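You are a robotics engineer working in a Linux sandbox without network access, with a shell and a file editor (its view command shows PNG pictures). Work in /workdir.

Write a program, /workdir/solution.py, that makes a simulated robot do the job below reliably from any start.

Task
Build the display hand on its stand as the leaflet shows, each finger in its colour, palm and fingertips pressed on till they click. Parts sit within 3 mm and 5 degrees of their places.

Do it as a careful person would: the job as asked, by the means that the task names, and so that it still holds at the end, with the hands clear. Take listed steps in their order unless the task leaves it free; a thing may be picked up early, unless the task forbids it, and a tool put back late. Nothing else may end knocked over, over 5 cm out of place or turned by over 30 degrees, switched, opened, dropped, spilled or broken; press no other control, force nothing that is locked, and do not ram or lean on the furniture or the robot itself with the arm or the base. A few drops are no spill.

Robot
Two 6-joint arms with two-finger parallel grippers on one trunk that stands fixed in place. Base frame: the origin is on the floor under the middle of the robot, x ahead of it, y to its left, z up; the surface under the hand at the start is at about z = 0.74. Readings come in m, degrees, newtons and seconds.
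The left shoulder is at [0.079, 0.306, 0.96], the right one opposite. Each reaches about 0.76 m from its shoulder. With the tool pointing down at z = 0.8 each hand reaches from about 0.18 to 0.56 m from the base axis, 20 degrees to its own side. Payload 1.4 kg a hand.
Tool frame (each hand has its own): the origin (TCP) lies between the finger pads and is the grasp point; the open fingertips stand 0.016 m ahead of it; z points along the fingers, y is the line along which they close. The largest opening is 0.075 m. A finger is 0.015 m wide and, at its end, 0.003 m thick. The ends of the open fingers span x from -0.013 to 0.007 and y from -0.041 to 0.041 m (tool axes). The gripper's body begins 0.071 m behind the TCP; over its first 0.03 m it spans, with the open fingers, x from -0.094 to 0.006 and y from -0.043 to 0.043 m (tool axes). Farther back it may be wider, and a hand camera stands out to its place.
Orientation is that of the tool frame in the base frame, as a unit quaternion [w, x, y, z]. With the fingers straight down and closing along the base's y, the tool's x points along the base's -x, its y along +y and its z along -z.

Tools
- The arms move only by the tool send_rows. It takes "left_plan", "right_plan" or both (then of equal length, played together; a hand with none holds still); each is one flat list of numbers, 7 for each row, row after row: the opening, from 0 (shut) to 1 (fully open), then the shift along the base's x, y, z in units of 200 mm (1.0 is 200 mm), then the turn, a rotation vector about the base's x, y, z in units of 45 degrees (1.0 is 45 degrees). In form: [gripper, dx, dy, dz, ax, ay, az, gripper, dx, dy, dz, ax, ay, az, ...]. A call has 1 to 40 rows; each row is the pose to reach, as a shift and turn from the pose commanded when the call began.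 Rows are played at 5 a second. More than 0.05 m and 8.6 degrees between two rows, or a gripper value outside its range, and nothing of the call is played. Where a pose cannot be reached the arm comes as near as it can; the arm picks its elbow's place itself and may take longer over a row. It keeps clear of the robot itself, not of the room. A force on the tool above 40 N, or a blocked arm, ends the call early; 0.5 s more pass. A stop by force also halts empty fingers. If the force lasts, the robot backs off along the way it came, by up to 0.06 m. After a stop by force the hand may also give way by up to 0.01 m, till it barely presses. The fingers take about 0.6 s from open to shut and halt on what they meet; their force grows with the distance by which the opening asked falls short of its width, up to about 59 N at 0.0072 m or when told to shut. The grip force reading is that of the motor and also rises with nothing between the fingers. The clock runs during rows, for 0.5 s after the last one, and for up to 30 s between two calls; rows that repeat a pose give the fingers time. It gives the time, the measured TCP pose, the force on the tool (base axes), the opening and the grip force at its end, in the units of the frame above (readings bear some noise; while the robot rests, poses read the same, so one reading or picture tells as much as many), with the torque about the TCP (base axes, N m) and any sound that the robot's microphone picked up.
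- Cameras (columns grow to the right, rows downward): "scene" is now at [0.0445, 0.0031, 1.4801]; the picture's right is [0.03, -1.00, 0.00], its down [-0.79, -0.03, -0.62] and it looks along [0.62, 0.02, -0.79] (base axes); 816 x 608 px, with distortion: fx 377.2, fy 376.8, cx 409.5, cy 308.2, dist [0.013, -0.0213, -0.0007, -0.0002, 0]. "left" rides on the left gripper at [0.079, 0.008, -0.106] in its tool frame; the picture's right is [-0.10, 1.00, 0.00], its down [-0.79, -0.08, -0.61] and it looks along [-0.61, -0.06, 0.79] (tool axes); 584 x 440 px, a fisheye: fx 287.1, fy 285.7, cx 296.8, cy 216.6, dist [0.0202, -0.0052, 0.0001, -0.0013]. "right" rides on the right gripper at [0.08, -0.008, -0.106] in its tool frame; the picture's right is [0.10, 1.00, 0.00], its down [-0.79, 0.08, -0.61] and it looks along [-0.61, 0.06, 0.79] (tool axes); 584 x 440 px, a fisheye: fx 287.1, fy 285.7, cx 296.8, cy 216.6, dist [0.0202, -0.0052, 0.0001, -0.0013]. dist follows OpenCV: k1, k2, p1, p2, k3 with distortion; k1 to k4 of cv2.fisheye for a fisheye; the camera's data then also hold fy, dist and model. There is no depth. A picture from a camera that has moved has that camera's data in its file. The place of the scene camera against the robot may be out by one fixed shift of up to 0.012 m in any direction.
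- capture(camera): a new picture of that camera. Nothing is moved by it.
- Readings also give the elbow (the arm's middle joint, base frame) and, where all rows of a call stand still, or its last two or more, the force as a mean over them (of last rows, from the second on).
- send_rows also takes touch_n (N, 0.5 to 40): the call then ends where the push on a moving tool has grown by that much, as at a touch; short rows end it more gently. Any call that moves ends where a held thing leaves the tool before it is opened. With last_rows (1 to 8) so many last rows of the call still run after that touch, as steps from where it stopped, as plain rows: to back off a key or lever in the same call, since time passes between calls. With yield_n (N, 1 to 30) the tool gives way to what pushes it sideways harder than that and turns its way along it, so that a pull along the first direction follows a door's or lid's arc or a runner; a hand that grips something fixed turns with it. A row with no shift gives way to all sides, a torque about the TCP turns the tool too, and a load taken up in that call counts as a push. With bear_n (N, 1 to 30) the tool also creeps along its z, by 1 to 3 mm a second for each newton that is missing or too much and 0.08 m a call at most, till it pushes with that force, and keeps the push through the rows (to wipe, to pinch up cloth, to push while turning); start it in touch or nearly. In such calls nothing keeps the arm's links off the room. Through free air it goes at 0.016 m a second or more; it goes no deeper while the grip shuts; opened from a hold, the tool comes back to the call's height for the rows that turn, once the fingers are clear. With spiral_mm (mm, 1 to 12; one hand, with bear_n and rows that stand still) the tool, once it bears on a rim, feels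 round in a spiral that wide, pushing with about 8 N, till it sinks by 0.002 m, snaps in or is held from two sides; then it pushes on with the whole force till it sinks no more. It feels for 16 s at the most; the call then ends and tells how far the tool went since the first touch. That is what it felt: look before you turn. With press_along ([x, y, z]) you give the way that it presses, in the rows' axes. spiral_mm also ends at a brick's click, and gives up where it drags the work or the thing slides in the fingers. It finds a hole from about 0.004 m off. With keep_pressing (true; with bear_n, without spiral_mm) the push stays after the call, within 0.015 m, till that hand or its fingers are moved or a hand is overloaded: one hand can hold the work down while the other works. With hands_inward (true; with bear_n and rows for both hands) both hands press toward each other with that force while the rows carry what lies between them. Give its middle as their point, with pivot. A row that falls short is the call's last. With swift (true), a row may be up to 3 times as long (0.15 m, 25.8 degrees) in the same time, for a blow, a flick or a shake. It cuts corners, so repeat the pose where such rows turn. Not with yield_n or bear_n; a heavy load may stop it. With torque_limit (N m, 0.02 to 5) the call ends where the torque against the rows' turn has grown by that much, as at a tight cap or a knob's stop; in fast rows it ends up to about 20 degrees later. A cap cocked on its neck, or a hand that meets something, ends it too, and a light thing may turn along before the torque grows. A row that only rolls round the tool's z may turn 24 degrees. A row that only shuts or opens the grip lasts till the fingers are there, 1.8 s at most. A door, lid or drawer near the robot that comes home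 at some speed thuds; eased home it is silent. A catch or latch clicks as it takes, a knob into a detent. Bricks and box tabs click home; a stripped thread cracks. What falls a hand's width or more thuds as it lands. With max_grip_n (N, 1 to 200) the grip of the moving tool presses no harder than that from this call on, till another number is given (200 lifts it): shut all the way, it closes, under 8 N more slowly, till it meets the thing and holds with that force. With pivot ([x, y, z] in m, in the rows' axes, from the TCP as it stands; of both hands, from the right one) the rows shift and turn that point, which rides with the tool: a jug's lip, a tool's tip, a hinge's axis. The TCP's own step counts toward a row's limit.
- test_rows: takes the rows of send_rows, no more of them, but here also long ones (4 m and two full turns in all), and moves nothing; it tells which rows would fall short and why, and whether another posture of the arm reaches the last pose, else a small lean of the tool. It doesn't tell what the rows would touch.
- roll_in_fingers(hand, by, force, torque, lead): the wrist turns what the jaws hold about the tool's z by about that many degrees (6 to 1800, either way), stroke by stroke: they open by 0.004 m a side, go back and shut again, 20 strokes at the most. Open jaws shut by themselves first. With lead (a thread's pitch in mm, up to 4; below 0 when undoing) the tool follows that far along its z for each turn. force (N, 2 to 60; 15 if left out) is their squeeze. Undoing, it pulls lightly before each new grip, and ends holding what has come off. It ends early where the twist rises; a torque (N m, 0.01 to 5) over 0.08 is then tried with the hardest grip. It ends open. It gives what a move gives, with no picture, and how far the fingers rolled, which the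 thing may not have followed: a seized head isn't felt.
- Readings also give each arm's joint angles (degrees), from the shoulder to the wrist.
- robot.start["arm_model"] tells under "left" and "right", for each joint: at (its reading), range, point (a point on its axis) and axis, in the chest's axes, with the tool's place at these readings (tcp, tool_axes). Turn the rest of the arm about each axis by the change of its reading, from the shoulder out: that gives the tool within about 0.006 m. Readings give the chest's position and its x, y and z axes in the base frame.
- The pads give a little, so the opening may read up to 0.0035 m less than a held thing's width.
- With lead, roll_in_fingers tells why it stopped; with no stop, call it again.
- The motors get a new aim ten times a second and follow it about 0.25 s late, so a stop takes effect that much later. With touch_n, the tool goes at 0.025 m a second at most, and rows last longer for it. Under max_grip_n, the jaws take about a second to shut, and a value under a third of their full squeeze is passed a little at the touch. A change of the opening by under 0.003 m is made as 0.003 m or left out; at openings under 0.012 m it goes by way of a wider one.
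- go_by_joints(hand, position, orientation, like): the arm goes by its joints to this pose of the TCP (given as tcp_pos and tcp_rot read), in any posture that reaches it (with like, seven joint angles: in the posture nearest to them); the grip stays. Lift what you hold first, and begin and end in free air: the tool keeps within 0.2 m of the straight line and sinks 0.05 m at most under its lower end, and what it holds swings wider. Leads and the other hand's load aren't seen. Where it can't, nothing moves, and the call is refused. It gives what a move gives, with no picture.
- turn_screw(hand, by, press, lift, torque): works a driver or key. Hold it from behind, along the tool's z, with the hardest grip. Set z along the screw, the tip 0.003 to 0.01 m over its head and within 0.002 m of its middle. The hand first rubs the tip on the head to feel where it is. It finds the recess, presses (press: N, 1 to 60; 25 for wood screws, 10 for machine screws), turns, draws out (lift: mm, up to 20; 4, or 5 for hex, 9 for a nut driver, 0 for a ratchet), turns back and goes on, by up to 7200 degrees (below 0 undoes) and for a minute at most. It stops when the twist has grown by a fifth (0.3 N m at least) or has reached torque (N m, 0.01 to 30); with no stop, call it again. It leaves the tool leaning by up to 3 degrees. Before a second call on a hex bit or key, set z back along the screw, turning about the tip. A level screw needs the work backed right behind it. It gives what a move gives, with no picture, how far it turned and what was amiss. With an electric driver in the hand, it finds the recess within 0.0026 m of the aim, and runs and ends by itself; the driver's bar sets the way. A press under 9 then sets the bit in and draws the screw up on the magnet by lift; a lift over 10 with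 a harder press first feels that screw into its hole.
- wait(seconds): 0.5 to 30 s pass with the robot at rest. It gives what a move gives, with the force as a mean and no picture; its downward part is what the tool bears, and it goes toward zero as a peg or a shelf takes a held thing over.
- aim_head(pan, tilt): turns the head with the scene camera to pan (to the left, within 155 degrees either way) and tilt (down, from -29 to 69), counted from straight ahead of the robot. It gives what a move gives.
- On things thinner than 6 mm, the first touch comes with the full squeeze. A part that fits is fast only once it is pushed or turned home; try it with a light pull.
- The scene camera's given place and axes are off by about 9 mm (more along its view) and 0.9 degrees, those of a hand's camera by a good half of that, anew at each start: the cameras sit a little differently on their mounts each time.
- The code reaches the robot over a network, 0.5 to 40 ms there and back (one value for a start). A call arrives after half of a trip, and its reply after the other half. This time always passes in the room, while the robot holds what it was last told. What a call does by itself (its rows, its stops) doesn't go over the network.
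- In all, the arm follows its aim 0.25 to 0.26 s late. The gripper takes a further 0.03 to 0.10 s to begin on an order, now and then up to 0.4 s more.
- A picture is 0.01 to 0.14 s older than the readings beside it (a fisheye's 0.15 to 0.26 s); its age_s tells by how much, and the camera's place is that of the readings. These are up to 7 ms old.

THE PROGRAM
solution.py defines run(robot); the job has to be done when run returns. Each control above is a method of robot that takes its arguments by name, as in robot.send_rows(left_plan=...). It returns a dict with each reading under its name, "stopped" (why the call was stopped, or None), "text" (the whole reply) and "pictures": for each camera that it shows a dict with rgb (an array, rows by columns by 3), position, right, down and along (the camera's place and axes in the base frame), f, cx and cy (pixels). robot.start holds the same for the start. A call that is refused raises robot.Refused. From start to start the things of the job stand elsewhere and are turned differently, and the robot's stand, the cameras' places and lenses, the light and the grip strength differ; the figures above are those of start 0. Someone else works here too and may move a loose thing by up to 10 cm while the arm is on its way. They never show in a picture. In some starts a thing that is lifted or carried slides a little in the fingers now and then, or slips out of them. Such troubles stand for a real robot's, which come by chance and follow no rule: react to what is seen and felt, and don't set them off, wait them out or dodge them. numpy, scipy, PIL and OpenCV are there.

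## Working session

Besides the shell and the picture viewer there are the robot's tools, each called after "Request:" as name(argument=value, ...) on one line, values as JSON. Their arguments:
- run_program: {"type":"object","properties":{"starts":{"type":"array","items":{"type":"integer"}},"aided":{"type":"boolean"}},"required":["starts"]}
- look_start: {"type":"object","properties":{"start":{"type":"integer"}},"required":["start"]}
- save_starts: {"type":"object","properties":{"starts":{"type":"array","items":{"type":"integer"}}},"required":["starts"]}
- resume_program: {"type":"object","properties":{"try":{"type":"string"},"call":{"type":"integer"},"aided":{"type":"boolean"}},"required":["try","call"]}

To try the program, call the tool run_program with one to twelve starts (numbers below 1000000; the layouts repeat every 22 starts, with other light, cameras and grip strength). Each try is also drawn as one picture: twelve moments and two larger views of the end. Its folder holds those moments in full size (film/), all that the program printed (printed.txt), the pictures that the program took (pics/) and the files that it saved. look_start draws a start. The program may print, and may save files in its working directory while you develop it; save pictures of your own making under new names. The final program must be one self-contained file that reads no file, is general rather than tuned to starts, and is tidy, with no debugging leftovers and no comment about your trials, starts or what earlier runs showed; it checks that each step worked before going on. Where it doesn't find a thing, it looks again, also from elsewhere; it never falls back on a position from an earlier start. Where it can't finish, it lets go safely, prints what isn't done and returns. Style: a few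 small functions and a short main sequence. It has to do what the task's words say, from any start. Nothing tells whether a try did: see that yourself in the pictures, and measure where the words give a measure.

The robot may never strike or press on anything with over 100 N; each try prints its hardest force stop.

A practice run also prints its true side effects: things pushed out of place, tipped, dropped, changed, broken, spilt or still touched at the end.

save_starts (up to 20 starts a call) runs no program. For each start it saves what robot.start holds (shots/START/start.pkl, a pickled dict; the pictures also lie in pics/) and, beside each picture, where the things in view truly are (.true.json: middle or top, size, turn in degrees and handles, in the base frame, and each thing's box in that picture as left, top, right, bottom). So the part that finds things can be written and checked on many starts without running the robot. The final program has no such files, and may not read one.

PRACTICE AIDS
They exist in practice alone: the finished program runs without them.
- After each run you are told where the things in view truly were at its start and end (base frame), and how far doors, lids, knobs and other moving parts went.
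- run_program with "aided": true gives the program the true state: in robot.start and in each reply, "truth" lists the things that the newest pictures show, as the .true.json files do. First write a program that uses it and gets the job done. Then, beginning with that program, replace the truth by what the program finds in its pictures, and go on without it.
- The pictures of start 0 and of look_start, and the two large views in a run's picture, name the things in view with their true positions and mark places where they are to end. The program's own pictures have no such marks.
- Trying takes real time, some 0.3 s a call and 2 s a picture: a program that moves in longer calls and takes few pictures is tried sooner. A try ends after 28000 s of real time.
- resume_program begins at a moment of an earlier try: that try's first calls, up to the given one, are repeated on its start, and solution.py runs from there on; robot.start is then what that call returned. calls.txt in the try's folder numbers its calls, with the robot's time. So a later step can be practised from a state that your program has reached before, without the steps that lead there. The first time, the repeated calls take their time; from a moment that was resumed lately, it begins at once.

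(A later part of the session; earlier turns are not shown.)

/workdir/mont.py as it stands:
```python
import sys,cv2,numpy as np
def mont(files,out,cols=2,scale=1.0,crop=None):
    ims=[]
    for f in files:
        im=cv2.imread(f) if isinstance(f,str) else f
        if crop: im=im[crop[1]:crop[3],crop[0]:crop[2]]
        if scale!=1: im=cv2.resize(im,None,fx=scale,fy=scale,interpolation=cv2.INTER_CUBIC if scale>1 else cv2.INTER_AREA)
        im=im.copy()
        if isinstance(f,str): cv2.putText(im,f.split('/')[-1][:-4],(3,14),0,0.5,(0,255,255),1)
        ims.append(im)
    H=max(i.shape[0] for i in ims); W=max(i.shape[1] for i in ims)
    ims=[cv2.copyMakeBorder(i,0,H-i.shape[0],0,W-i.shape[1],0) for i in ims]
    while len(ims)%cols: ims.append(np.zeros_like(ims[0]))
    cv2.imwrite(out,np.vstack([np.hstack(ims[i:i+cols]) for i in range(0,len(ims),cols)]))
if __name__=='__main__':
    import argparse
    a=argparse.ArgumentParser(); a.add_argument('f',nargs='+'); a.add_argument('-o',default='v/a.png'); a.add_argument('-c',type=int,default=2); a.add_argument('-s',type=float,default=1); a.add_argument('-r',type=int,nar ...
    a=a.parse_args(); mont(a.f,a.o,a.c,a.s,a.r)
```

```bash
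cd /workdir && sed -n 330,610p src/b_see.py
```

```text
        self.picture, self.camera, self.screens = picture, camera, screens
        self.fits, self.expected = {}, set()

    def solids_in_view(self):
        view = inverse(self.camera.pose())
        placed = [(thing, view @ thing.pose()) for thing in self.things if thing.known and not thing.lost]
        return [(thing, solid, T) for thing, T in placed for solid in thing.solids] + [(None, *s) for s in self.screens]

    def contour(self, thing, T, solids):
        """The unhidden part of a thing's outline at T, and what share of the whole that is."""
        pieces = [(s, self.picture.outline(apply(T, s.corners))) for s in thing.solids if not s.shiny]
        X, uv, normals = (np.vstack(column) for column in zip(*(piece for _, piece in pieces)))
        owner = np.concatenate([np.full(len(piece[0]), thing.solids.index(s)) for s, piece in pieces])
        seen, outer = self.picture.shows(uv), np.ones(len(uv), bool)
        if seen.any():
            rays, depth = self.picture.rays(uv + 2 * normals), np.linalg.norm(X, axis=1)
            for index, solid in enumerate(thing.solids if not thing.round else []):
                outer &= (owner == index) | np.isinf(solid.entered_at(inverse(T)[:3, 3], rays @ T[:3, :3]))
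            nearest, alike = np.full(len(uv), np.inf), np.zeros(len(uv), bool)
            for other, solid, S in solids:
                middle = apply(S, solid.middle)
                if other is not thing and (middle @ middle - (rays @ middle).max() ** 2) < solid.reach ** 2:
                    entry = solid.entered_at(inverse(S)[:3, 3], rays @ S[:3, :3])
                    colour = "white" if solid.shiny else other.colour if other else "dark"
                    alike[entry < nearest], nearest = colour == thing.colour, np.minimum(nearest, entry)
            seen &= ~alike & (nearest > depth + 1 * MM)
        seen &= outer
        return X[seen], uv[seen], normals[seen], seen.sum() / max(outer.sum(), 1)

    def relative(self, thing):
        view = inverse(self.camera.pose())
        return view @ thing.pose(), adjoint(view) @ (thing.twists() - self.camera.twists())

    def sight_roughly(self):
        """Looks for each thing, the largest first, as far around its place as the filter leaves open."""
        eye, found, solids = self.camera.pose()[:3, 3], [], self.solids_in_view()
        known = [thing for thing in self.things if thing.known and not thing.lost]
        for thing in sorted(known, key=lambda t: np.linalg.norm(t.middle() - eye) / t.solids[0].reach):
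            T, J = self.relative(thing)
            X, uv, normals, share = self.contour(thing, T, solids)
            if share < 0.3 or len(uv) < 12 or np.linalg.norm(T[:3, 3]) > (0.55 if self.picture.fisheye else 2):
                continue
            if share > 0.7:
                self.expected.add(thing)
            G = self.picture.slopes(np.tile(X.mean(0), (2, 1)), np.eye(2)) @ J
            doubt = np.sqrt(np.linalg.eigvalsh(G @ self.belief.P @ G.T)[1])
            score, shift = self.picture.match(thing.colour, uv, normals, np.clip(3.5 * doubt, 2, 60))
            if score > (0.55 if doubt > 3 else 0.4) and (share > 0.55 or doubt < 3):
                found.append(thing)
                if doubt > 1:
                    weight = (1 + 0.015 * np.ptp(uv, axis=0).max()) ** -2
                    self.belief.fuse((self.belief.x, self.belief.P), weight * G.T @ G, weight * G.T @ shift)
                    solids = self.solids_in_view()
        return found

    def evidence(self, colour, X, uv, normals, reach):
        """What the edges near an outline say of its twist, allowing for an unknown blur and shift; and their fit."""
        offsets = self.picture.edges(colour, uv, normals, reach)
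        trust = np.where((apply(self.camera.pose(), X)[:, 2] < TABLE + 3 * MM) & (colour == "dark"), 0.2, 1)
        weights = trust * np.nan_to_num(1 / (1 + (offsets / (0.4 * reach)) ** 2) ** 2)
        A = np.hstack([self.picture.slopes(X, normals), normals, np.ones((len(X), 1))])
        weighted = A.T * weights / 0.5 ** 2
        H, b = weighted @ A + np.diag([0] * 6 + [0.2 ** -2] * 3), weighted @ np.nan_to_num(offsets)
        K = H[:6, 6:] @ np.linalg.inv(H[6:, 6:])
        return H[:6, :6] - K @ H[6:, :6], b[:6] - K @ b[6:], weights.sum() / trust.sum()

    def sight_closely(self, things, prior, reaches=(5, 3, 2, 2)):
        for reach in reaches:
            H, b, solids, self.fits = np.zeros_like(prior[1]), np.zeros_like(prior[0]), self.solids_in_view(), {}
            for thing in things:
                T, J = self.relative(thing)
                X, uv, normals, _ = self.contour(thing, T, solids)
                if len(uv) >= 10:
                    Ht, bt, self.fits[thing] = self.evidence(thing.colour, X, uv, normals, reach)
                    H, b = H + J.T @ Ht @ J, b + J.T @ bt
            self.belief.fuse(prior, H, b)

    def try_pose(self, thing, T, solids):
        """Slides and spins a pose on the table till its outline lies on the picture's edges."""
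        view = inverse(self.camera.pose())
        for reach in (4, 3, 2, 2):
            X, uv, normals, share = self.contour(thing, view @ T, solids)
            if share < 0.55 or len(uv) < 10:
                return 0, T
            H, b, fit = self.evidence(thing.colour, X, uv, normals, reach)
            pivot = frame(apply(T, thing.solids[0].middle))
            J = adjoint(view @ pivot)[:, [0, 1, 2, 5]]
            x = np.linalg.solve(J.T @ H @ J + np.diag([1e4, 1e4, 1e5, 30]), J.T @ b)
            T = pivot @ frame(x[:3], turn(z=x[3])) @ inverse(pivot) @ T
        return fit if sample(self.picture.mask("wood"), uv[None] + 4 * normals).mean() > 0.4 else 0, T

    def candidates(self, thing):
        """(fit, pose) for each patch of its colour that could be this thing on the table, and isn't the leaflet or a fitted part."""
        camera, solids = self.camera.pose(), self.solids_in_view()
        rests, out = thing.resting_poses(), []
        elsewhere = self.world.cloud(*(other for other in self.things if other.parent is None)) - camera[:3, 3]
        for middle, area in self.picture.blobs(thing.colour):
            ray = camera[:3, :3] @ self.picture.rays(middle)
            span = (TABLE + thing.height / 2 - camera[2, 3]) / min(ray[2], -1e-3)
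            spot, size = camera[:3, 3] + span * ray, thing.solids[0].reach / span * self.picture.focal[0]
            if not (0.25 < area / size ** 2 < 8 and 0.1 < spot[0] < 0.9 and abs(spot[1]) < 0.75):
                continue
            if np.linalg.norm(np.cross(elsewhere, ray), axis=1).min(initial=1) < 8 * MM:
                continue
            guesses = []
            for rest in rests:
                T = frame(np.r_[spot[:2], 0]) @ rest
                _, uv, normals, share = self.contour(thing, inverse(camera) @ T, [])
                if share > 0.55:
                    score, shift = self.picture.match(thing.colour, uv, normals, np.ceil(0.3 * size))
                    ray = camera[:3, :3] @ self.picture.rays(middle + shift)
                    moved = camera[:3, 3] + (spot[2] - camera[2, 3]) / ray[2] * ray
                    guesses.append((score, frame(moved - spot) @ T))
            guesses = sorted((g for g in guesses if g[0] > 0.4), key=lambda g: -g[0])[:6]
            out += sorted((self.try_pose(thing, T, solids) for _, T in guesses), key=lambda c: -c[0])[:1]
        return out

    def recover(self, missing):
        """Gives patches that nothing explains to the missing things that they fit best."""
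        offers = [(fit, thing, T) for thing in missing for fit, T in self.candidates(thing) if fit > 0.55]
        near = lambda thing, T: 0.1 * min(np.linalg.norm((thing.pose() - T)[:2, 3]), 0.2) / 0.2 * thing.known
        found = []
        for fit, thing, T in sorted(offers, key=lambda o: near(*o[1:]) - o[0]):
            spot = apply(T, thing.solids[0].middle)
            if thing.name == "stand" and thing.known:
                if np.linalg.norm(thing.middle() - spot) > 0.15:
                    continue
                T = T @ frame(R=turn(z=np.pi * (T[:3, 0] @ thing.pose()[:3, 0] < 0)))
            if thing not in found and all(np.linalg.norm(other.middle() - spot) > 0.75 * (other.radius + thing.radius)
                                          for other in self.things if other.known and not other.lost and other.parent is not thing):
                T[2, 3] = TABLE - (thing.solids[0].corners @ T[2, :3]).min()
                thing.lay(T, 20)
                found.append(thing)
        return found

    def reconsider(self, thing):
        """Tries the other ways in which a round thing may lie, once it is seen from nearer than before."""
        distance, solids = np.linalg.norm(thing.middle() - self.camera.pose()[:3, 3]), self.solids_in_view()
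        if distance < 0.85 * thing.judged_from:
            spot = frame(thing.middle() * (1, 1, 0))
            tried = [self.try_pose(thing, T, solids) for T in [thing.pose()] + [spot @ T for T in thing.resting_poses()[::3]]]
            fit, T = max(tried, key=lambda t: t[0])
            if fit > tried[0][0] + 0.02 and fit > 0.6 and T[:3, 2] @ thing.pose()[:3, 2] < 0.97:
                thing.lay(T, 3)
                self.sight_closely([thing], (self.belief.x.copy(), self.belief.P.copy()), (2, 2))
            thing.judged_from = distance if fit > 0.6 else thing.judged_from

    def study(self):
        """Corrects the filter by all that shows, looks for what is missing, and tells how well each thing fits."""
        for slack in (4, 0):
            prior = self.belief.x.copy(), self.belief.P.copy()
            found = self.sight_roughly()
            self.sight_closely(found, prior)
            doubtful = [thing for thing in self.things if self.fits.get(thing, thing not in self.expected) < 0.45]
            if not (doubtful and slack):
                break
            self.belief.x, self.belief.P = prior
            for thing in doubtful:
                thing.unsettle(slack)
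        if any(thing in self.fits for thing in doubtful):
            self.sight_closely([thing for thing in found if thing not in doubtful], prior, (2, 2))
        fits = self.fits
        for thing in self.things:
            if thing in self.expected and thing.parent is None:
                thing.lost = thing not in found
                if thing in found:
                    self.reconsider(thing)
        found = self.recover([thing for thing in self.things if thing.lost or not thing.known])
        if found:
            self.sight_closely(found, (self.belief.x.copy(), self.belief.P.copy()), (3, 2))
        self.fits = {**fits, **self.fits}
        for thing in self.fits:
            thing.unsettle(0.1)
        return self.fits

    def upright_card(self):
        """Points over the leaflet, whose foot is the lower edge of a large white patch at the back."""
        mask = cv2.morphologyEx((self.picture.mask("white") > 0.5).astype(np.uint8), cv2.MORPH_CLOSE, np.ones((5, 5)))
        cv2.drawContours(mask, cv2.findContours(mask, cv2.RETR_EXTERNAL, cv2.CHAIN_APPROX_SIMPLE)[0], -1, 1, -1)
        mask = cv2.morphologyEx(mask, cv2.MORPH_OPEN, np.ones((61, 31)))
        camera = self.camera.pose()
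        rays = self.picture.rays(np.argwhere(mask[:-1, ::4] > mask[1:, ::4])[:, ::-1] * (4.0, 1)) @ camera[:3, :3].T
        feet = camera[:3, 3] + rays * (TABLE - camera[2, 3]) / rays[:, 2:]
        feet = feet[(feet[:, 0] > 0.55) & (feet[:, 0] < 0.95) & (abs(feet[:, 1]) < 0.7)]
        return (feet[:, None] + np.arange(0, 0.26, 0.01)[:, None] * UP).reshape(-1, 3)

    def measure_mount(self, width):
        """Corrects a hand camera's place on its gripper by the outline of the two open fingers."""
        at = np.arange(0.1, len(FINGER) - 1, 0.125)
        steps = np.diff(FINGER, axis=0)[at.astype(int)]
        points = (FINGER[at.astype(int)] + steps * (at % 1)[:, None]) * MM + (0, width / 2, 0)
        points, steps = np.vstack([points, points * (1, -1, 1)]), np.vstack([-steps, steps * (1, -1, 1)])
        prior, view = (self.belief.x.copy(), self.belief.P.copy()), inverse(self.camera.local())
        X, _, normals = self.picture.along(apply(view, points), steps @ view[:3, :3].T)
        shifts = np.mgrid[-16:17:2, -16:17:2, -20:21:2].reshape(3, -1).T * MM
        uv = self.picture.pixels(X[::2] - (shifts @ view[:3, :3].T)[:, None])
        light = np.minimum(cv2.GaussianBlur(self.picture.hsv[2], (0, 0), 1.5), 0.6)
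        scores = (sample(light, uv + 3 * normals[::2]) - sample(light, uv - 3 * normals[::2])).mean(1)
        self.belief.x[self.camera.block][:3] += shifts[(scores - 0.4 * np.linalg.norm(shifts, axis=1)).argmax()]
        for reach in (5, 3, 2, 2):
            view = inverse(self.camera.local())
            H, b, fit = self.evidence("dark", *self.picture.along(apply(view, points), steps @ view[:3, :3].T), reach)
            J = adjoint(inverse(self.camera.pose())) @ (self.camera.parent.twists() - self.camera.twists())
            self.belief.fuse(prior, J.T @ H @ J, J.T @ b)
        return fit


def kit(belief):
    """All things of the job, by name."""
    things = [Thing(belief, "stand", "dark", STAND_SHAPE), Thing(belief, "cuff", "teal", CUFF_SHAPE),
              Thing(belief, "wrist ring", "dark", RING_SHAPE), Thing(belief, "palm", "white", PALM_SHAPE)]
    for colour, (_, _, lengths) in DIGITS.items():
        things += [Thing(belief, f"{kind} {colour} segment", colour, [bead(diameter, length, 2)])
                   for kind, diameter, length in zip(("long", "short"), (20.8, 19.05), lengths)]
    things += [Thing(belief, f"fingertip {n + 1}", "blue", TIP_SHAPE) for n in range(len(DIGITS))]
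    return {thing.name: thing for thing in things}


def tool_reading(reading, hand):
    w, x, y, z = reading[hand + "_tcp_rot"]
    return frame(reading[hand + "_tcp_pos"], Rotation.from_quat([x, y, z, w]).as_matrix())


def joint_reading(reading, hand):
    """The joint angles, sharpened by the finer reading of the tool's position."""
    sign = -SIDE[hand]
    q = np.radians(np.delete(reading[hand + "_joint angles"], 2) - (0, 0, 0, 0, 90, 0)) * (sign, 1, 1, 1, sign, sign)
    T, points, axes = forward(hand, q)
    J = np.cross(axes, T[:3, 3] - points).T
    return q + J.T @ np.linalg.solve(J @ J.T + 0.02 * np.eye(3), reading[hand + "_tcp_pos"] - T[:3, 3])


def camera_reading(shot):
    U, _, V = np.linalg.svd(np.array([shot["right"], shot["down"], shot["along"]]).T)
    return frame(shot["position"], U @ V)


class World:
    """All that is known of the things, the arms and the cameras."""

    def __init__(self, robot):
        self.robot, self.belief = robot, Belief()
        self.reading = start = robot.start
        shots = start["pictures"]
        self.things, self.fixtures = kit(self.belief), np.zeros((0, 3))
        self.gains = {name: white_balance(shot["rgb"]) for name, shot in shots.items()}
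        self.cameras = {name: Node(self.belief) for name in shots}
        self.cameras["scene"].put(None, camera_reading(shots["scene"]), [10, 10, 10, 0.7, 0.7, 0.7])
        self.arms = {hand: ArmModel(self.belief, hand, joint_reading(start, hand)) for hand in SIDE}
        for hand, arm in self.arms.items():
            mount = inverse(tool_reading(start, hand)) @ camera_reading(shots[hand])
            self.cameras[hand].put(arm, mount, [5, 5, 5, 0.3, 0.3, 0.3])
            self.sight(hand, shots[hand]).measure_mount(start[hand + "_width"])

    def take(self, reading):
        self.reading = reading
        for hand, arm in self.arms.items():
            q = joint_reading(reading, hand)
            if abs(q - arm.q).max() > 0.05 * DEG:
                arm.moved_to(q)

    def loose(self):
        """The parts that are still on the table."""
        return [thing for thing in self.things.values() if thing.parent is None and thing.name != "stand"]

    def cloud(self, *without):
        """Points all over the things that the arms have to keep clear of."""
        return np.vstack([self.fixtures] + [apply(t.pose(), t.skin) for t in self.things.values() if t.known and t not in without])

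    def look(self, name):
        return self.sight(name).study()

    def sight(self, name, shot=None):
        shot = shot or self.robot.capture(camera=name)["pictures"][name]
        view = inverse(self.cameras[name].pose())
        screens = [(solid, view @ T) for hand, arm in self.arms.items() for solid, T in arm.solids(self.reading[hand + "_width"], hand == name)]
        return Sight(self, Picture(shot, self.gains[name]), self.cameras[name], screens)
```

```bash
cd /workdir && cat src/d_plan.py; cat dev.py; cat mk.sh s.sh o.sh; cat t19.py
```

```text
# ---------------------------------------------------------------- planning

HOVER, DRAG, DRAG_HOVER = 45 * MM, 70 * MM, 25 * MM
SPINS = {spin: frame(R=turn(z=spin * DEG)) for spin in range(0, 360, 15)}
REGRIP_COST = 2.5


class Hold(NamedTuple):
    """A way to hold a thing: across an upright line at x (mm), the fingers leaning from it and, if it lies, askew."""
    x: float
    lean: int
    skew: int = 0

    def on(self, thing):
        """The tool's axes, the point between the pads and the width there, all in the thing's frame."""
        axes = turn(x=self.skew * DEG) @ tool_axes(0, self.lean * DEG)
        if not thing.round:
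            top = next(foot + sum(lengths) + PIN_STUB for x, foot, lengths in DIGITS.values() if x == self.x)
            return axes, np.array([self.x, 0, top - 10]) * MM, 2 * PIN_RADIUS * MM
        height = 10 * MM if thing.colour in ("blue", "teal") else max(10 * MM, thing.height - 8 * MM)
        corners = thing.solids[0].corners
        across = corners @ axes[:, 1]
        if not self.skew:
            return axes, height * UP, np.ptp(across)
        contacts = np.array([corners[side * across > (side * across).max() - 0.3 * MM].mean(0) for side in (1, -1)])
        return axes, contacts.mean(0) + axes[:, 2] * np.ptp(contacts @ axes[:, 2]) / 2, np.ptp(across)


class Grip(NamedTuple):
    """A hold by one hand; a thing that isn't round is also held at a certain spin about the gripped line."""
    hand: str
    hold: Hold
    spin: int

    def likeness(self, other):
        alike = self.hand == other.hand and self.hold.skew == other.hold.skew
        return alike * max(1.5 - abs(self.hold.lean - other.hold.lean) / 30, 0)


class Place(NamedTuple):
    """A pose of a thing, reached straight down from rise above it; it may be let go up to spare too high.

    The fingers open by play there, and may have to push down by push newtons.
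    """
    T: np.ndarray
    rise: float = HOVER
    spare: float = 0
    play: float = 14 * MM
    push: float = 0


class Way(NamedTuple):
    """How a grip works out at a place: the tool's pose there, the joints above it and the height at which to let go."""
    cost: float
    place: Place
    tool: np.ndarray
    hover: np.ndarray
    height: float


class Move(NamedTuple):
    """The first leg of a thing's route, with the cost of the whole route."""
    cost: float
    thing: Thing
    grip: Grip
    take: Way
    put: Way


def holds(thing, askew=False):
    if not thing.round:
        return [Hold(x, lean) for x, _, _ in DIGITS.values() if abs(x) < 20 for lean in range(-90, 91, 10)]
    square = [Hold(0, lean) for lean in range(-90, 141 if thing.lies() else 91, 10)]
    skews = [skew for skew in range(0, 360, 30 if askew else 90) if skew % 180 and thing.lies()]
    return square + [Hold(0, lean, skew) for skew in skews for lean in (90, 115, 140)]


def posture_cost(q, tool):
    """Grows near the joints' ends and with a slanting tool."""
    margin = np.minimum(q - LOWEST, HIGHEST - q) / DEG
    cramped = np.square(np.clip(1 - margin / (15, 15, 40, 15, 20, 20), 0, 1)).sum()
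    return cramped + 0.25 * (np.arccos(-tool[2, 2].clip(-1, 1)) ** 2 + 0.5 * q[4] ** 2 + 0.25 * q[5] ** 2)


def shaft(tool, width, place, cloud):
    """The least height over a place that the tool gets down to in the clear, and its clearance on the way."""
    lowest, room = None, 1
    for height in np.linspace(place.rise, 0, int(place.rise / (8 * MM)) + 2):
        T = raised(tool, height)
        here = min(clearance(T, width + place.play, cloud, 3 * MM), height_over_table(T, 2 * MM))
        if here < (3 if lowest is not None and lowest <= place.spare else 1) * MM and here < place.play / 2 - 0.6 * MM:
            break
        lowest, room = height, min(room, here)
    return lowest, room


def tool_poses(thing, hold, place, tipped):
    """By spin, the tool's poses with level jaws. If tipped, a thing that is held far aslant stands on its rim."""
    axes, point, _ = hold.on(thing)
    tilt = np.sign(hold.lean) * np.clip(abs(hold.lean) - (45 if hold.lean > 0 else 30), 0, 20) * DEG * tipped
    line = frame((hold.x * MM, 0, 0))
    held = inverse(line) @ frame(thing.radius * abs(np.sin(tilt)) * UP, turn(y=tilt)) @ frame(point, axes) @ frame(-GRIP_POINT)
    tools = {spin: place.T @ line @ S @ held for spin, S in SPINS.items() if not (hold.skew and spin)}
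    return {spin: T for spin, T in tools.items() if abs(T[2, 1]) < 0.1 and height_over_table(raised(T, place.spare)) > 0}, abs(tilt)


def ways(arms, thing, choices, place, cloud, tipped=False):
    """The best way for each grip that serves at a place."""
    cloud = np.vstack([cloud, apply(place.T, thing.skin)])
    cloud = cloud[np.linalg.norm((cloud - place.T[:3, 3])[:, :2], axis=1) < 0.25]
    found = {}
    for hold in choices:
        tools, tilt = tool_poses(thing, hold, place, tipped)
        for arm in arms:
            reached = [(spin, tool, arm.reach(tool), arm.reach(raised(tool, place.rise))) for spin, tool in tools.items()]
            reached = [(max(posture_cost(q, tool) for q in (low, high)), spin, tool, low, high)
                       for spin, tool, low, high in reached if low is not None and high is not None]
            for cost, spin, tool, low, high in sorted(reached, key=lambda r: r[0]):
                grip = Grip(arm.hand, hold, None if thing.round else spin)
                if grip in found and found[grip].cost <= cost:
                    break
                body = min(body_clearance(arm.hand, q) for q in (high, low, pushing(arm.hand, low, place.push)))
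                if body < 5 * MM:
                    continue
                height, room = shaft(tool, hold.on(thing)[2], place, cloud)
                if height is not None and height <= place.spare and link_clearance(forward(arm.hand, low)[1], cloud) > 0:
                    cost += np.clip(1 - room / (0.4 * place.play + 1 * MM), 0, 1) + (max(0.035 - body, 0) / 0.018) ** 2
                    cost += 8 * height + tilt + 0.3 * bool(hold.skew)
                    if grip not in found or cost < found[grip].cost:
                        found[grip] = Way(cost, place, tool, high, height)
    return found


def cheapest(offers):
    """Keeps the cheapest way for each grip."""
    return dict(sorted(offers, key=lambda offer: -offer[1].cost))


def plan(arms, thing, goals, stops, cloud, askew=False):
    """The first move of the cheapest route of a thing to one of its goals, by way of stops if need be; or None."""
    def best():
        moves = [Move(take[g].cost + put[g].cost + sum(map(g.likeness, thing.failures)), thing, g, take[g], put[g])
                 for g in take if g in put]
        return min(moves, key=lambda move: move.cost, default=None)

    take = ways(arms, thing, holds(thing, askew), Place(thing.pose()), cloud)
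    choices = list(dict.fromkeys(holds(thing) + [grip.hold for grip in take]))
    put = cheapest(offer for goal in goals for offer in ways(arms, thing, choices, goal, cloud).items()) if take else {}
    if put and stops and not (best() and best().cost < REGRIP_COST):
        leave = [ways(arms, thing, choices, stop, cloud) for stop in stops]
        arrive = [ways(arms, thing, choices, stop, cloud, True) if thing.round and stop.T[2, 2] > 0.5 else w for stop, w in zip(stops, leave)]
        for _ in range(3):
            onward = [min((w[g].cost + put[g].cost for g in w if g in put), default=None) for w in leave]
            put = cheapest(list(put.items()) + [(grip, way._replace(cost=way.cost + REGRIP_COST + rest))
                                                for w, rest in zip(arrive, onward) if rest is not None for grip, way in w.items()])
    return best()


def drags(arms, thing):
    """The ways to hook shut fingertips over a thing and draw it toward the middle of the table, the surest first."""
    top = np.r_[thing.middle()[:2], apply(thing.pose(), thing.skin)[:, 2].max() - 7 * MM]
    inward = heading((0.4, 0.5 * top[1]) - top[:2])
    for beyond, aside, lean, roll, arm in itertools.product((1.2, 0.6, 0, -0.3, -0.6), (0, 20, -20, 40, -40),
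                                                            range(34, 65, 5), (0, 90, -90), arms):
        pull = turn(z=inward + aside * DEG)[:, 0]
        axes = tool_axes(heading(-pull), lean * DEG) @ turn(z=roll * DEG)
        tool = frame(top - beyond * thing.radius * pull, axes) @ frame(-16 * MM * UP)
        stages = [raised(tool, DRAG_HOVER)] + [frame(share * DRAG * pull) @ tool for share in np.linspace(0, 1, 5)]
        postures = (arm.reach(T, 0) for T in stages)
        if height_over_table(tool, 2 * MM) > 0 and all(q is not None and body_clearance(arm.hand, q) > 8 * MM for q in postures):
            yield arm, stages

# ---- development harness
import pickle,time,sys,traceback,os
def P(*a):
    with open('out.txt','a') as f: print(*a,file=f)
class Tap:
    def __init__(s,robot): s.r=robot; s.start=robot.start; s.Refused=robot.Refused; s.log=[('start',None,robot.start)]; s.n=0; s.truth=robot.start.get('truth'); s.real=0
    def __getattr__(s,name):
        def f(**kw):
            t=time.time(); r=getattr(s.r,name)(**kw); s.real+=time.time()-t; s.n+=1
            if 'truth' in r and r['truth']: s.truth=r['truth']
            s.log.append((name,kw,{k:({c:{a:b for a,b in p.items() if a!='rgb'} for c,p in v.items()} if k=='pictures' else v) for k,v in r.items()}))
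            extra=[l for l in r['text'].split('\n') if l and not l.startswith(('t:','left_','right_','chest','head','stops so','stopped in')) and 'joints allow' not in l]
            if name!='capture' and (extra or r['stopped']): P('  !',s.n,r['stopped'],extra)
            return r
        return f
LOOKS=[0]; VERB=[1]; TAP=[None]; SAVE=[True]
W=[None]; _sight=World.sight
def sight(s,*a,**k): W[0]=s; return _sight(s,*a,**k)
World.sight=sight
_study=Sight.study
def study(s,*a,**k):
    arm=s.camera.parent; pre=arm.pose() if arm else None; held=[t for t in s.things if arm and t.parent is arm]; h0=[t.local() for t in held]
    os.makedirs('snap',exist_ok=True); pickle.dump((snap(W[0]),TAP[0].n,arm.hand if arm else 'scene'),open(f'snap/{LOOKS[0]+1:03d}.pkl','wb'))
    f=_study(s,*a,**k); LOOKS[0]+=1; s.LAST=f; globals()['LAST']=s
    if SAVE[0]: os.makedirs('see',exist_ok=True); cv2.imwrite(f'see/{LOOKS[0]:03d}.jpg',draw(s),[1,85])
    if OBSERVE: collect(s,.3)
    if VERB[0]:
        d=inverse(pre)@arm.pose() if arm else np.eye(4); lost=[t.name for t in s.things if t.lost or not t.known]
        P(f'  look {LOOKS[0]} call {TAP[0].n}',arm.hand[0] if arm else 's',len(f),'min %.2f'%min(f.values(),default=0),'d %.1f %.2f'%(np.linalg.norm(d[:3,3])/MM,np.linalg.norm(rotvec(d))/DEG),
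          *[f"held {f.get(t,0):.2f} d{(t.local()-T)[:3,3]/MM} {rotvec(t.local()@inverse(T))/DEG}" for t,T in zip(held,h0)],*(['lost',lost] if lost else []))
    return f
Sight.study=study; OBSERVE=False
_shift=Arm.shift
def shift(s,c):
    q=s.model.q; r=_shift(s,c)
    if VERB[0]>1: P('    shift',c/DEG,'got',(s.model.q-q)/DEG)
    return r
Arm.shift=shift
def true_of(w,t):
    tr=TAP[0].truth
    if not tr: return None
    c=centre(t); kind={'stand':'hand stand'}.get(t.name,t.name.split()[-1] if 'tip' not in t.name else 'fingertip')
    o=[x for x in tr if kind in x['name']]
    if not o: return None
    return min(o,key=lambda x:np.linalg.norm(np.array(x['centre'])-c))
def tell(w,*ts):
    for t in ts:
        x=true_of(w,t)
        if x: P('   true',t.name,np.array(x['centre'])*1000,'yaw',x['yaw'],'tilt',x['tilt'],'z',np.array(x['foot_top_z'])*1000,'| est-true',(centre(t)-x['centre'])*1000,'tilt %.1f'%(np.arccos(np.clip(t.pose()[2,2],-1,1))/DEG))
def wrapm(cls,name,before=None,after=None):
    f=getattr(cls,name)
    def g(s,*a,**k):
        if before: before(s,*a,**k)
        try: r=f(s,*a,**k)
        except Slipped: P(f'  SLIP in {name} call',TAP[0].n); raise
        if after: after(s,r,*a,**k)
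        return r
    setattr(cls,name,g)
def gs(g): return f"{g.hand[0]}{g.hold.lean}"+(f'/{g.hold.skew}' if g.hold.skew else '')
def after_carry(s,r,m,seat=None):
    t=m.thing
    if seat and t.parent is seat.support: P('  SEATED',t.name,(t.local()[:3,3]/MM-(seat.x,0,seat.z)),'call',TAP[0].n)
    else: P('  NOW',t.name,t.middle(),t.pose()[:3,2],'lost' if t.lost else '')
    tell(s.world,t)
wrapm(Builder,'carry',lambda s,m,seat=None:P('MOVE',m.thing.name,gs(m.grip),'seat %d'%seat.x if seat else 'stop'+str(m.put.place.T[:2,3])+('up' if m.put.place.T[2,2]>.5 else 'lying'),'cost %.1f %.1f h %.0f'%(m.take.cost,m.put.cost,m.put.height/MM),'from',m.thing.middle()[:2],'call',TAP[0].n),after_carry)
wrapm(Builder,'drag',lambda s,t,a,*r:P('DRAG',t.name,a.hand,t.middle(),'call',TAP[0].n),lambda s,r,t,*a:P('  NOW',t.middle(),t.lost))
wrapm(Builder,'free',lambda s,t:P('FREE',t.name,t.middle(),'call',TAP[0].n))
wrapm(Builder,'unseen',None,lambda s,r,p:P('  UNSEEN' if r else '  seen',[t.name for t in r],'z',np.array([t.local()[2,3] for t in p])/MM,'fit',np.array([LAST.fits.get(t,0) for t in p])))
wrapm(Builder,'overview',lambda s:P(' OVERVIEW',[t.name for t in s.things.values() if t.lost or not t.known]))
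wrapm(Builder,'take',None,lambda s,r,a,m:P('  took' if r else '  NOT TAKEN','width',a.span))
wrapm(Threading,'attempt',None,lambda s,r,a,l:P('  in' if r else '  MISS',a,s.offset()/MM,s.arm.read('wrist_force')))
wrapm(Threading,'align',lambda s,a:globals().update(THR=s))
wrapm(Arm,'dip',None,lambda s,r,*a:P('   dip',THR.offset()/MM-(0,0,THR.seat.entry)))
wrapm(Arm,'press',lambda s,*a:globals().update(N0=TAP[0].n),lambda s,r,*a:P('   click',r,'pushes',TAP[0].n-N0))
_run=globals().get('EXPERIMENT') or run
def run(robot):
    tap=TAP[0]=Tap(robot); t0=time.time()
    try: _run(tap); P('END',W[0] and [t.name for t in W[0].loose()])
    except Exception: P(traceback.format_exc()); print(traceback.format_exc()[-600:])
    P('real %.0f in calls %.0f calls %d looks %d'%(time.time()-t0,tap.real,tap.n,LOOKS[0])); pickle.dump(tap.log,open('log.pkl','wb'))
    if OBSERVE: pickle.dump({k:[(vars(o[0]),o[1].name,*o[2:]) for o in v] for k,v in OBS.items()},open('obs.pkl','wb'))
#!/bin/bash
# mk.sh [experiment.py]: builds the development solution.py
cd /workdir; cat src/*.py dbg.py shapefit.py $1 dev.py > solution.py; python3 -m py_compile solution.py
#!/bin/bash
# s.sh run...: the notable lines
for r in "$@"; do for d in /workdir/runs/$r*; do echo "== $(basename $d) seated $(grep -c SEATED $d/out.txt) $(grep '^real' $d/out.txt)"; grep -v 'heard: snap' $d/out.txt | grep -E 'MISS|UNSEEN|SLIP|NOT TAKEN|FREE|DRAG|OVERVIEW|NOW|stop\[|!|Error|Stuck|END \[.+\]' | sed 's/  */ /g; s/\[ /[/g; s/ \]/]/g' | cut -c1-${W:-150} | head -${N:-30}; grep Stopped $d/printed.txt; done; done
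#!/bin/bash
# o.sh run [from-pattern]
f=$(ls -d /workdir/runs/$1*)/out.txt
sed -n "/${2:-^cuff}/,\$p" $f | sed 's/  */ /g; s/\[ /[/g; s/ \]/]/g' | cut -c1-${3:-170} | grep -v '^ ~\|^ \^'
exec(open('off.py').read())
log=pickle.load(open(glob.glob(f'runs/{sys.argv[1]}*')[0]+'/log.pkl','rb')); h=sys.argv[2]; cmd=forward(h,joint_reading(log[0][2],h))[0]; a,b=map(int,sys.argv[3:5]); q0=None
for k,(n,kw,r) in enumerate(log):
    if n!='send_rows' or h+'_plan' not in kw: continue
    row=np.array(kw[h+'_plan'][-6:]); cmd=frame(cmd[:3,3]+row[:3]*.2,turn(*row[3:]*45*DEG)@cmd[:3,:3]); q=joint_reading(r,h); T,Pn,A=forward(h,q); qc=joints_for(h,cmd)
    if a<=k<=b:
        if q0 is None: q0=q; p0=T[:3,3]; print(q/DEG,'levers z',np.cross(A,T[:3,3]-Pn)[:,2])
        print(k,'dq',(q-q0)/DEG,'gap',(qc-q)/DEG,'dp',(T[:3,3]-p0)/MM,r[h+'_wrist_force'],r[h+'_ft_torque'],r[h+'_width'],[l for l in r['text'].split('\n') if 'heard' in l])
```

```bash
cd /workdir && for d in runs/023*; do echo "== $d"; grep -E 'MOVE|MISS|  in |dip|click' $d/out.txt | sed 's/  */ /g; s/\[ /[/g; s/ \]/]/g' | awk '/^MOVE/{m=$0; n=0; s=""} /dip/{d=$0} /MISS/{n++} / in /{ if(n>0) print n, m; n=0} /^MOVE/{ } END{}' | cut -c1-110; grep -c MISS $d/out.txt; done
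```

```text
== runs/023_start10
1 MOVE long green segment l30 seat 12 cost 0.1 0.2 h 15 from [0.43 0.43] call 163
5 MOVE short yellow segment l30 seat -12 cost 0.1 0.2 h 15 from [0.36 0.46] call 240
4 MOVE fingertip 3 l70 seat -36 cost 0.8 0.6 h 0 from [0.36 0.19] call 599
24
== runs/023_start11
14
== runs/023_start12
2 MOVE long orange segment l20 seat -62 cost 0.0 0.2 h 0 from [0.42 0.39] call 117
1 MOVE long red segment l40 seat -36 cost 0.1 0.2 h 0 from [0.39 -0.22] call 148
2 MOVE long yellow segment l50 seat -12 cost 0.2 0.4 h 0 from [0.35 -0.29] call 176
5 MOVE long purple segment r50 seat 36 cost 0.2 0.5 h 32 from [0.47 -0.16] call 288
17
== runs/023_start13
1 MOVE long green segment l40 seat 12 cost 0.1 0.4 h 7 from [0.51 0.28] call 168
1 MOVE short red segment l30 seat -36 cost 0.5 0.2 h 0 from [0.51 0.05] call 225
2
== runs/023_start14
1 MOVE long orange segment r40 seat -62 cost 0.1 0.3 h 14 from [0.4 -0.08] call 145
1 MOVE long red segment l40 seat -36 cost 0.1 0.4 h 0 from [0.44 -0.18] call 174
1 MOVE short green segment r50 seat 12 cost 0.7 0.8 h 14 from [0.46 -0.3] call 383
1 MOVE fingertip 3 l80 seat 12 cost 0.5 0.7 h 0 from [0.44 0.3] call 531
11
== runs/023_start21
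1 MOVE long red segment l30 seat -36 cost 0.1 0.2 h 0 from [0.37 0.11] call 149
5 MOVE long purple segment r50 seat 36 cost 0.2 0.4 h 24 from [0.57 -0.06] call 230
5 MOVE short red segment l30 seat -36 cost 0.5 0.2 h 0 from [0.42 0.23] call 293
3 MOVE short yellow segment l30 seat -12 cost 0.1 0.3 h 0 from [0.36 0.45] call 345
14
== runs/023_start3
0
== runs/023_start4
1 MOVE long red segment l40 seat -36 cost 0.4 0.3 h 0 from [0.6 0.08] call 155
1 MOVE long yellow segment l30 seat -12 cost 0.1 0.3 h 30 from [0.28 -0.07] call 179
2
== runs/023_start7
3 MOVE short purple segment r40 seat 36 cost 0.8 0.4 h 0 from [0.26 0.] call 289
1 MOVE fingertip 4 r-70 seat 12 cost 0.8 1.0 h 0 from [0.31 -0.31] call 402
11
== runs/023_start9
0
```

```bash
cd /workdir && cat t35.py; cat t36.py; cat off.py | head -80
```

```text
from off import *
import re
def attempts(run):
    L=open(glob.glob(f'runs/{run}')[0]+'/out.txt').read().split('\n'); last=None; out=[]; mv=None; dip=None
    for l in L:
        if l.startswith('MOVE'): mv=l
        m=re.match(r'  look (\d+) call (\d+) [lr] .*held ([\d.]+)',l)
        if m: last=(int(m.group(1)),int(m.group(2)),float(m.group(3)))
        if l.startswith('   dip'): dip=[float(x) for x in l[l.index('[')+1:-1].split()]
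        if l.startswith(('  in ','  MISS')): out.append((mv,last,dip,l.startswith('  in '),l))
    return out
if __name__=='__main__':
  rows=[]
  for run in sys.argv[1:]:
    r=Run(run); w=r.w
    for mv,(n,call,fit),dip,ok,l in attempts(run):
        if 'segment' not in mv and 'tip' not in mv: continue
        sn,_,cam=pickle.load(open(f'{r.dir}/snap/{n+1:03d}.pkl','rb')) if 0 else (None,)*3
        s=r.at(n); s.study(); arm=w.arms[r.cam]; t=[t for t in w.things.values() if t.parent is arm][0]; palm=w.things['palm']
        tr=r.log[call][2].get('truth') or []; tp=[x for x in tr if x['name']=='palm']; kind='fingertip' if 'tip' in t.name else 'segment'
        cand=[x for x in tr if kind in x['name']]
        if not tp or not cand: continue
        tp=tp[0]; yaw=tp['yaw']*DEG; E=palm.pose(); 
        Tt=frame(tp['centre'],turn(z=yaw))@frame(-apply(inverse(E),centre(palm)))
        est=apply(inverse(E),centre(t)); x=min(cand,key=lambda x:np.linalg.norm(apply(inverse(Tt),x['centre'])-est)); tru=apply(inverse(Tt),x['centre'])
        if np.linalg.norm(tru-est)>.008: continue
        e=E[:3,:3]@(tru-est); T=arm.pose(); side=T[:3,1]; fw=np.cross(side,UP); fw*=np.sign(fw@(t.middle()-w.cameras[r.cam].pose()[:3,3]))
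        side=np.cross(UP,fw); ax=t.pose()[:3,2]
        g=re.search(r' ([lr]-?\d+)',mv).group(1)
        row=(run[4:],n,t.name.replace(' segment',''),g,ok,fit,e@fw/MM,e@side/MM,e[2]/MM,x['tilt'],np.arccos(ax[2])/DEG,ax@fw/DEG,ax@side/DEG,dip[2]); rows.append(row)
        print('%s %d %s %s %d fit %.2f true-est fw %.1f side %.1f z %.1f tilt true %d est %.1f (%.1f %.1f) dip %.1f'%row,flush=True)
import re,numpy as np,collections,sys
np.set_printoptions(precision=1,suppress=True)
R=[]
for l in open(sys.argv[1]):
    m=re.match(r'(\S+) (\d+) (\w+) (\w+) ([lr])(-?\d+) (\d) fit (\S+) true-est fw (\S+) side (\S+) z (\S+) tilt true (\d+) est (\S+)',l)
    if m: g=m.groups(); R.append((g[0],g[2],g[3],g[4],int(g[5]),int(g[6]),*map(float,g[7:])))
G=collections.defaultdict(list)
for r in R: G[r[:5]].append(r[5:])
M={k:np.mean(v,0) for k,v in G.items()}; first={k:v[0][0] for k,v in G.items()}
for kind in('long','short','fingertip'):
    A=np.array([v for k,v in M.items() if k[1]==kind]); print(kind,len(A),'first ok',np.mean([f for k,f in first.items() if k[1]==kind]).round(2),'mean fw,side,z',A[:,2:5].mean(0),'sd',A[:,2:5].std(0),'tilt',A[:,5].mean())
for run in sorted({k[0] for k in M}):
    print(run,' '.join(f"{k[1][0]}{k[2][0]}{k[3]}{k[4]}:{v[2]:.1f},{v[3]:.1f},{v[4]:.1f}{'' if first[k] else '!'*len(G[k])}" for k,v in M.items() if k[0]==run))
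import glob
for f in sorted(glob.glob('/workdir/src/*.py')): exec(compile(open(f).read(),f,'exec'))
exec(open('/workdir/dbg.py').read())
from mont import mont
class Fake:
    Refused=Exception
    def __init__(s,st): s.start=pickle.load(open(f'/workdir/shots/{st}/start.pkl','rb'))
import json,os
class Run:
    """A finished run: at(n) gives the world before look n and its Sight."""
    def __init__(s,name):
        s.dir=glob.glob(f'/workdir/runs/{name}*')[0]; s.log=pickle.load(open(s.dir+'/log.pkl','rb')); s.start=s.log[0][2]; s.b=Builder(s); s.w=s.b.world
    def shot(s,call,cam):
        if not call: return s.start['pictures'][cam]
        d=dict(s.log[call][2]['pictures'][cam]); k=sum(e[0]=='capture' for e in s.log[:call]); d['rgb']=cv2.imread(sorted(glob.glob(f'{s.dir}/pics/*.png'),key=lambda f:int(os.path.basename(f).split('_')[0]))[3+k])[...,::-1]; return d
    def at(s,n):
        sn,call,cam=pickle.load(open(f'{s.dir}/snap/{n:03d}.pkl','rb')); restore(s.w,sn); s.call=call; s.cam=cam
        for a in s.b.arms.values(): a.aim=a.model.q
        return s.w.sight(cam,s.shot(call,cam))
    def looks(s): return range(1,len(os.listdir(s.dir+'/snap'))+1)
def P(*a): print(*a)
```

```bash
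cd /workdir && ./o.sh 023_start12 'MOVE long orange' 150 | head -90
```

```text
MOVE long orange segment l20 seat -62 cost 0.0 0.2 h 0 from [0.42 0.39] call 117
 look 36 call 120 l 4 min 0.76 d 0.8 0.16
 look 37 call 122 l 4 min 0.77 d 0.6 0.10
 took width 0.0196
 look 38 call 126 l 6 min 0.58 d 0.6 0.07 held 0.90 d[-0.28 -0.3 0.36] [0.56 -0.06 -0.18]
 look 39 call 128 l 6 min 0.66 d 0.5 0.13 held 0.86 d[-0.04 -0.01 -0.03] [0.14 -0.6 -0.04]
 look 40 call 130 l 6 min 0.57 d 0.2 0.02 held 0.87 d[0.01 -0.02 -0.02] [0.12 -0.01 0.04]
 dip [0.24 -0.63 -2.6]
 MISS (0, 0) [0.27 -0.86 42.08] [1.2, -0.2, 3.9]
 look 41 call 134 l 6 min 0.57 d 0.3 0.05 held 0.86 d[-0.01 0.02 0.05] [-0.03 0.07 0.11]
 look 42 call 136 l 6 min 0.56 d 0.5 0.10 held 0.86 d[-0.07 -0. 0.1] [0.04 0.08 0.11]
 dip [-0.18 -0.23 -3.89]
 MISS (0, 0) [0.07 0.02 41.1] [0.9, -0.2, 4.1]
 look 43 call 140 l 6 min 0.58 d 0.3 0.09 held 0.88 d[-0.04 0.02 0.11] [-0.05 0.19 0.13]
 look 44 call 142 l 6 min 0.65 d 0.2 0.01 held 0.92 d[-0. 0.01 -0.] [-0.04 -0.01 0.]
 dip [-0.49 1.22 -6.21]
 in (0, 1.2) [0.1 0.29 -0.68] [0.2, -0.8, 2.3]
 look 45 call 148 l 6 min 0.62 d 0.8 0.15
 SEATED long orange segment [0.03 0. 0.05] call 148
 true long orange segment [465. 85. 846.] yaw 29.0 tilt 0 z [829. 863.] | est-true [-10.02 4.47 0.25] tilt 1.1
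MOVE long red segment l40 seat -36 cost 0.1 0.2 h 0 from [0.39 -0.22] call 148
 look 46 call 150 l 4 min 0.86 d 0.9 0.11
 look 47 call 152 l 5 min 0.74 d 1.0 0.12
 took width 0.0196
 look 48 call 157 l 7 min 0.59 d 0.3 0.05 held 0.59 d[-0.93 -0.26 0.39] [0.56 -1.62 -0.44]
 look 49 call 159 l 7 min 0.68 d 0.3 0.08 held 0.68 d[-0.08 -0.03 0.16] [0.05 0.02 -0.07]
 look 50 call 161 l 7 min 0.64 d 0.4 0.08 held 0.64 d[-0.05 -0.03 0.09] [0.03 -0.05 -0.06]
 dip [0.47 -0.94 -2.32]
 MISS (0, 0) [0.11 -1.6 57.27] [-2.9, 2.5, 3.9]
 look 51 call 165 l 7 min 0.66 d 1.4 0.26 held 0.66 d[0. -0.03 0.01] [0.02 0.18 -0.09]
 look 52 call 167 l 7 min 0.63 d 1.1 0.23 held 0.63 d[-0.02 -0.03 -0.01] [0.05 -0.17 -0.04]
 look 53 call 170 l 7 min 0.65 d 0.3 0.06 held 0.65 d[-0.02 0.01 0.07] [-0.05 0.11 -0.]
 dip [-0.54 -0.21 -6.08]
 in (0, 0) [-0.22 -0.94 0.47] [0.2, 0.6, 3.7]
 look 54 call 176 l 5 min 0.70 d 1.3 0.26
 SEATED long red segment [-0.13 -0.07 -0.25] call 176
 true long red segment [490. 84. 878.] yaw 70.0 tilt 0 z [863. 894.] | est-true [-8.39 4.77 -0.3] tilt 0.5
MOVE long yellow segment l50 seat -12 cost 0.2 0.4 h 0 from [0.35 -0.29] call 176
 look 55 call 178 l 1 min 0.86 d 2.4 0.25
 look 56 call 180 l 1 min 0.55 d 1.2 0.14
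 took width 0.0189
 look 57 call 185 l 3 min 0.57 d 0.7 0.11 held 0.57 d[0.26 -0.12 -0.53] [0.24 0.67 -0.11]
 look 58 call 187 l 3 min 0.56 d 2.0 0.42 held 0.56 d[0.07 0.02 -0.01] [0.03 0.36 0.07]
 dip [0.72 0.38 -3.69]
 MISS (0, 0) [0.91 -0.49 65.53] [-1.8, -0.2, 5.4]
 look 59 call 191 l 4 min 0.46 d 0.9 0.20 held 0.65 d[0.46 0.01 -0.87] [-0.01 1.53 -0.01]
 look 60 call 193 l 3 min 0.61 d 0.4 0.08 held 0.61 d[0.14 0. -0.44] [0.01 0.26 -0.05]
 dip [-0.47 -0.26 -1.92]
 MISS (0, 0) [0.52 -0.48 67.03] [-2.4, 0.2, 5.4]
 look 61 call 197 l 3 min 0.64 d 0.7 0.13 held 0.64 d[0.27 0.01 -0.15] [-0.01 0.12 -0.]
 look 62 call 199 l 3 min 0.66 d 0.7 0.14 held 0.66 d[0.01 -0.01 -0.18] [0.02 0.22 -0.05]
 dip [0.03 0.68 -5.17]
 in (0, 1.2) [0.11 0.11 0.44] [-0.6, 0.7, 3.8]
 look 63 call 205 l 1 min 0.95 d 0.4 0.07
 SEATED long yellow segment [0. -0. 0.] call 205
 true long yellow segment [515. 83. 881.] yaw 107.0 tilt 0 z [863. 899.] | est-true [-9.38 5.45 -0.41] tilt 0.4
MOVE long green segment l30 seat 12 cost 0.2 0.3 h 7 from [0.31 0.42] call 205
 look 64 call 207 l 3 min 0.87 d 1.2 0.27
 look 65 call 209 l 3 min 0.83 d 0.3 0.08
 took width 0.0196
 look 66 call 213 l 6 min 0.71 d 0.9 0.12 held 0.86 d[-0.42 -0.15 0.29] [0.38 -0.49 -0.22]
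 look 67 call 215 l 6 min 0.67 d 0.2 0.06 held 0.93 d[-0.25 -0.01 0.52] [-0.05 -0.62 0.02]
 dip [0.11 -0.12 -8.39]
 in (0, 0) [0.37 0.17 5.76] [-3.3, 1.5, -1.0]
 look 68 call 221 l 5 min 0.83 d 0.5 0.05
 SEATED long green segment [-0.06 -0.17 -0.04] call 221
 true long green segment [538. 82. 879.] yaw -20.0 tilt 0 z [863. 895.] | est-true [-8.39 5.69 -0.71] tilt 0.3
MOVE long purple segment l40 seat 36 cost 0.1 0.3 h 16 from [0.47 -0.16] call 221
 look 69 call 223 l 3 min 0.79 d 2.2 0.30
 look 70 call 225 l 3 min 0.69 d 0.8 0.11
 took width 0.0192
 look 71 call 230 l 5 min 0.62 d 0.5 0.10 held 0.62 d[0.14 -0.06 -0.72] [0.27 1.09 -0.23]
 look 72 call 232 l 5 min 0.53 d 0.3 0.07 held 0.53 d[0.14 -0.01 -0.2] [0.16 0.48 -0.11]
 look 73 call 234 l 5 min 0.54 d 0.2 0.04 held 0.54 d[0.05 -0.01 -0.04] [0.11 0.31 -0.1]
 dip [0.25 0.02 -1.74]
 MISS (0, 0) [0.02 -0.31 49.01] [-0.9, 0.6, 4.9]
 look 74 call 238 l 5 min 0.54 d 2.5 0.37 held 0.54 d[0.06 -0.03 -0.03] [0.13 0.31 -0.14]
 look 75 call 241 l 5 min 0.55 d 2.0 0.35 held 0.55 d[0.1 -0.01 -0.12] [0.03 0.5 -0.]
 look 76 call 243 l 5 min 0.57 d 0.1 0.06 held 0.57 d[0.05 0. -0.] [-0.03 0.13 0.04]
 dip [-0.07 -0.47 -1.29]
 MISS (0, 0) [-0.4 -0.83 49.57] [-1.1, 1.4, 4.9]
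 look 77 call 247 l 5 min 0.57 d 0.4 0.05 held 0.57 d[-0.04 0.01 -0.01] [-0.07 -0.87 -0.03]
 look 78 call 249 l 5 min 0.60 d 0.6 0.10 held 0.60 d[-0.05 -0.01 -0.07] [0.04 -0.37 -0.03]
 dip [0.08 0.58 -1.85]
 MISS (0, 1.2) [-0.01 -0.02 48.56] [-2.7, 0.7, 6.7]
 look 79 call 253 l 4 min 0.60 d 0.2 0.03 held 0.60 d[0. -0.01 -0.01] [0.06 -0.22 -0.05]
 look 80 call 256 l 5 min 0.59 d 0.3 0.07 held 0.59 d[0.01 -0.01 -0.04] [-0.01 0.16 -0.02]
 dip [0.12 -1.29 -0.36]
 MISS (0, -1.2) [1.19 -2.64 49.69] [1.2, -1.2, 7.4]
 look 81 call 260 l 4 min 0.50 d 1.6 0.22 held 0.50 d[0.21 0. -0.38] [0. 0.35 0.]
```

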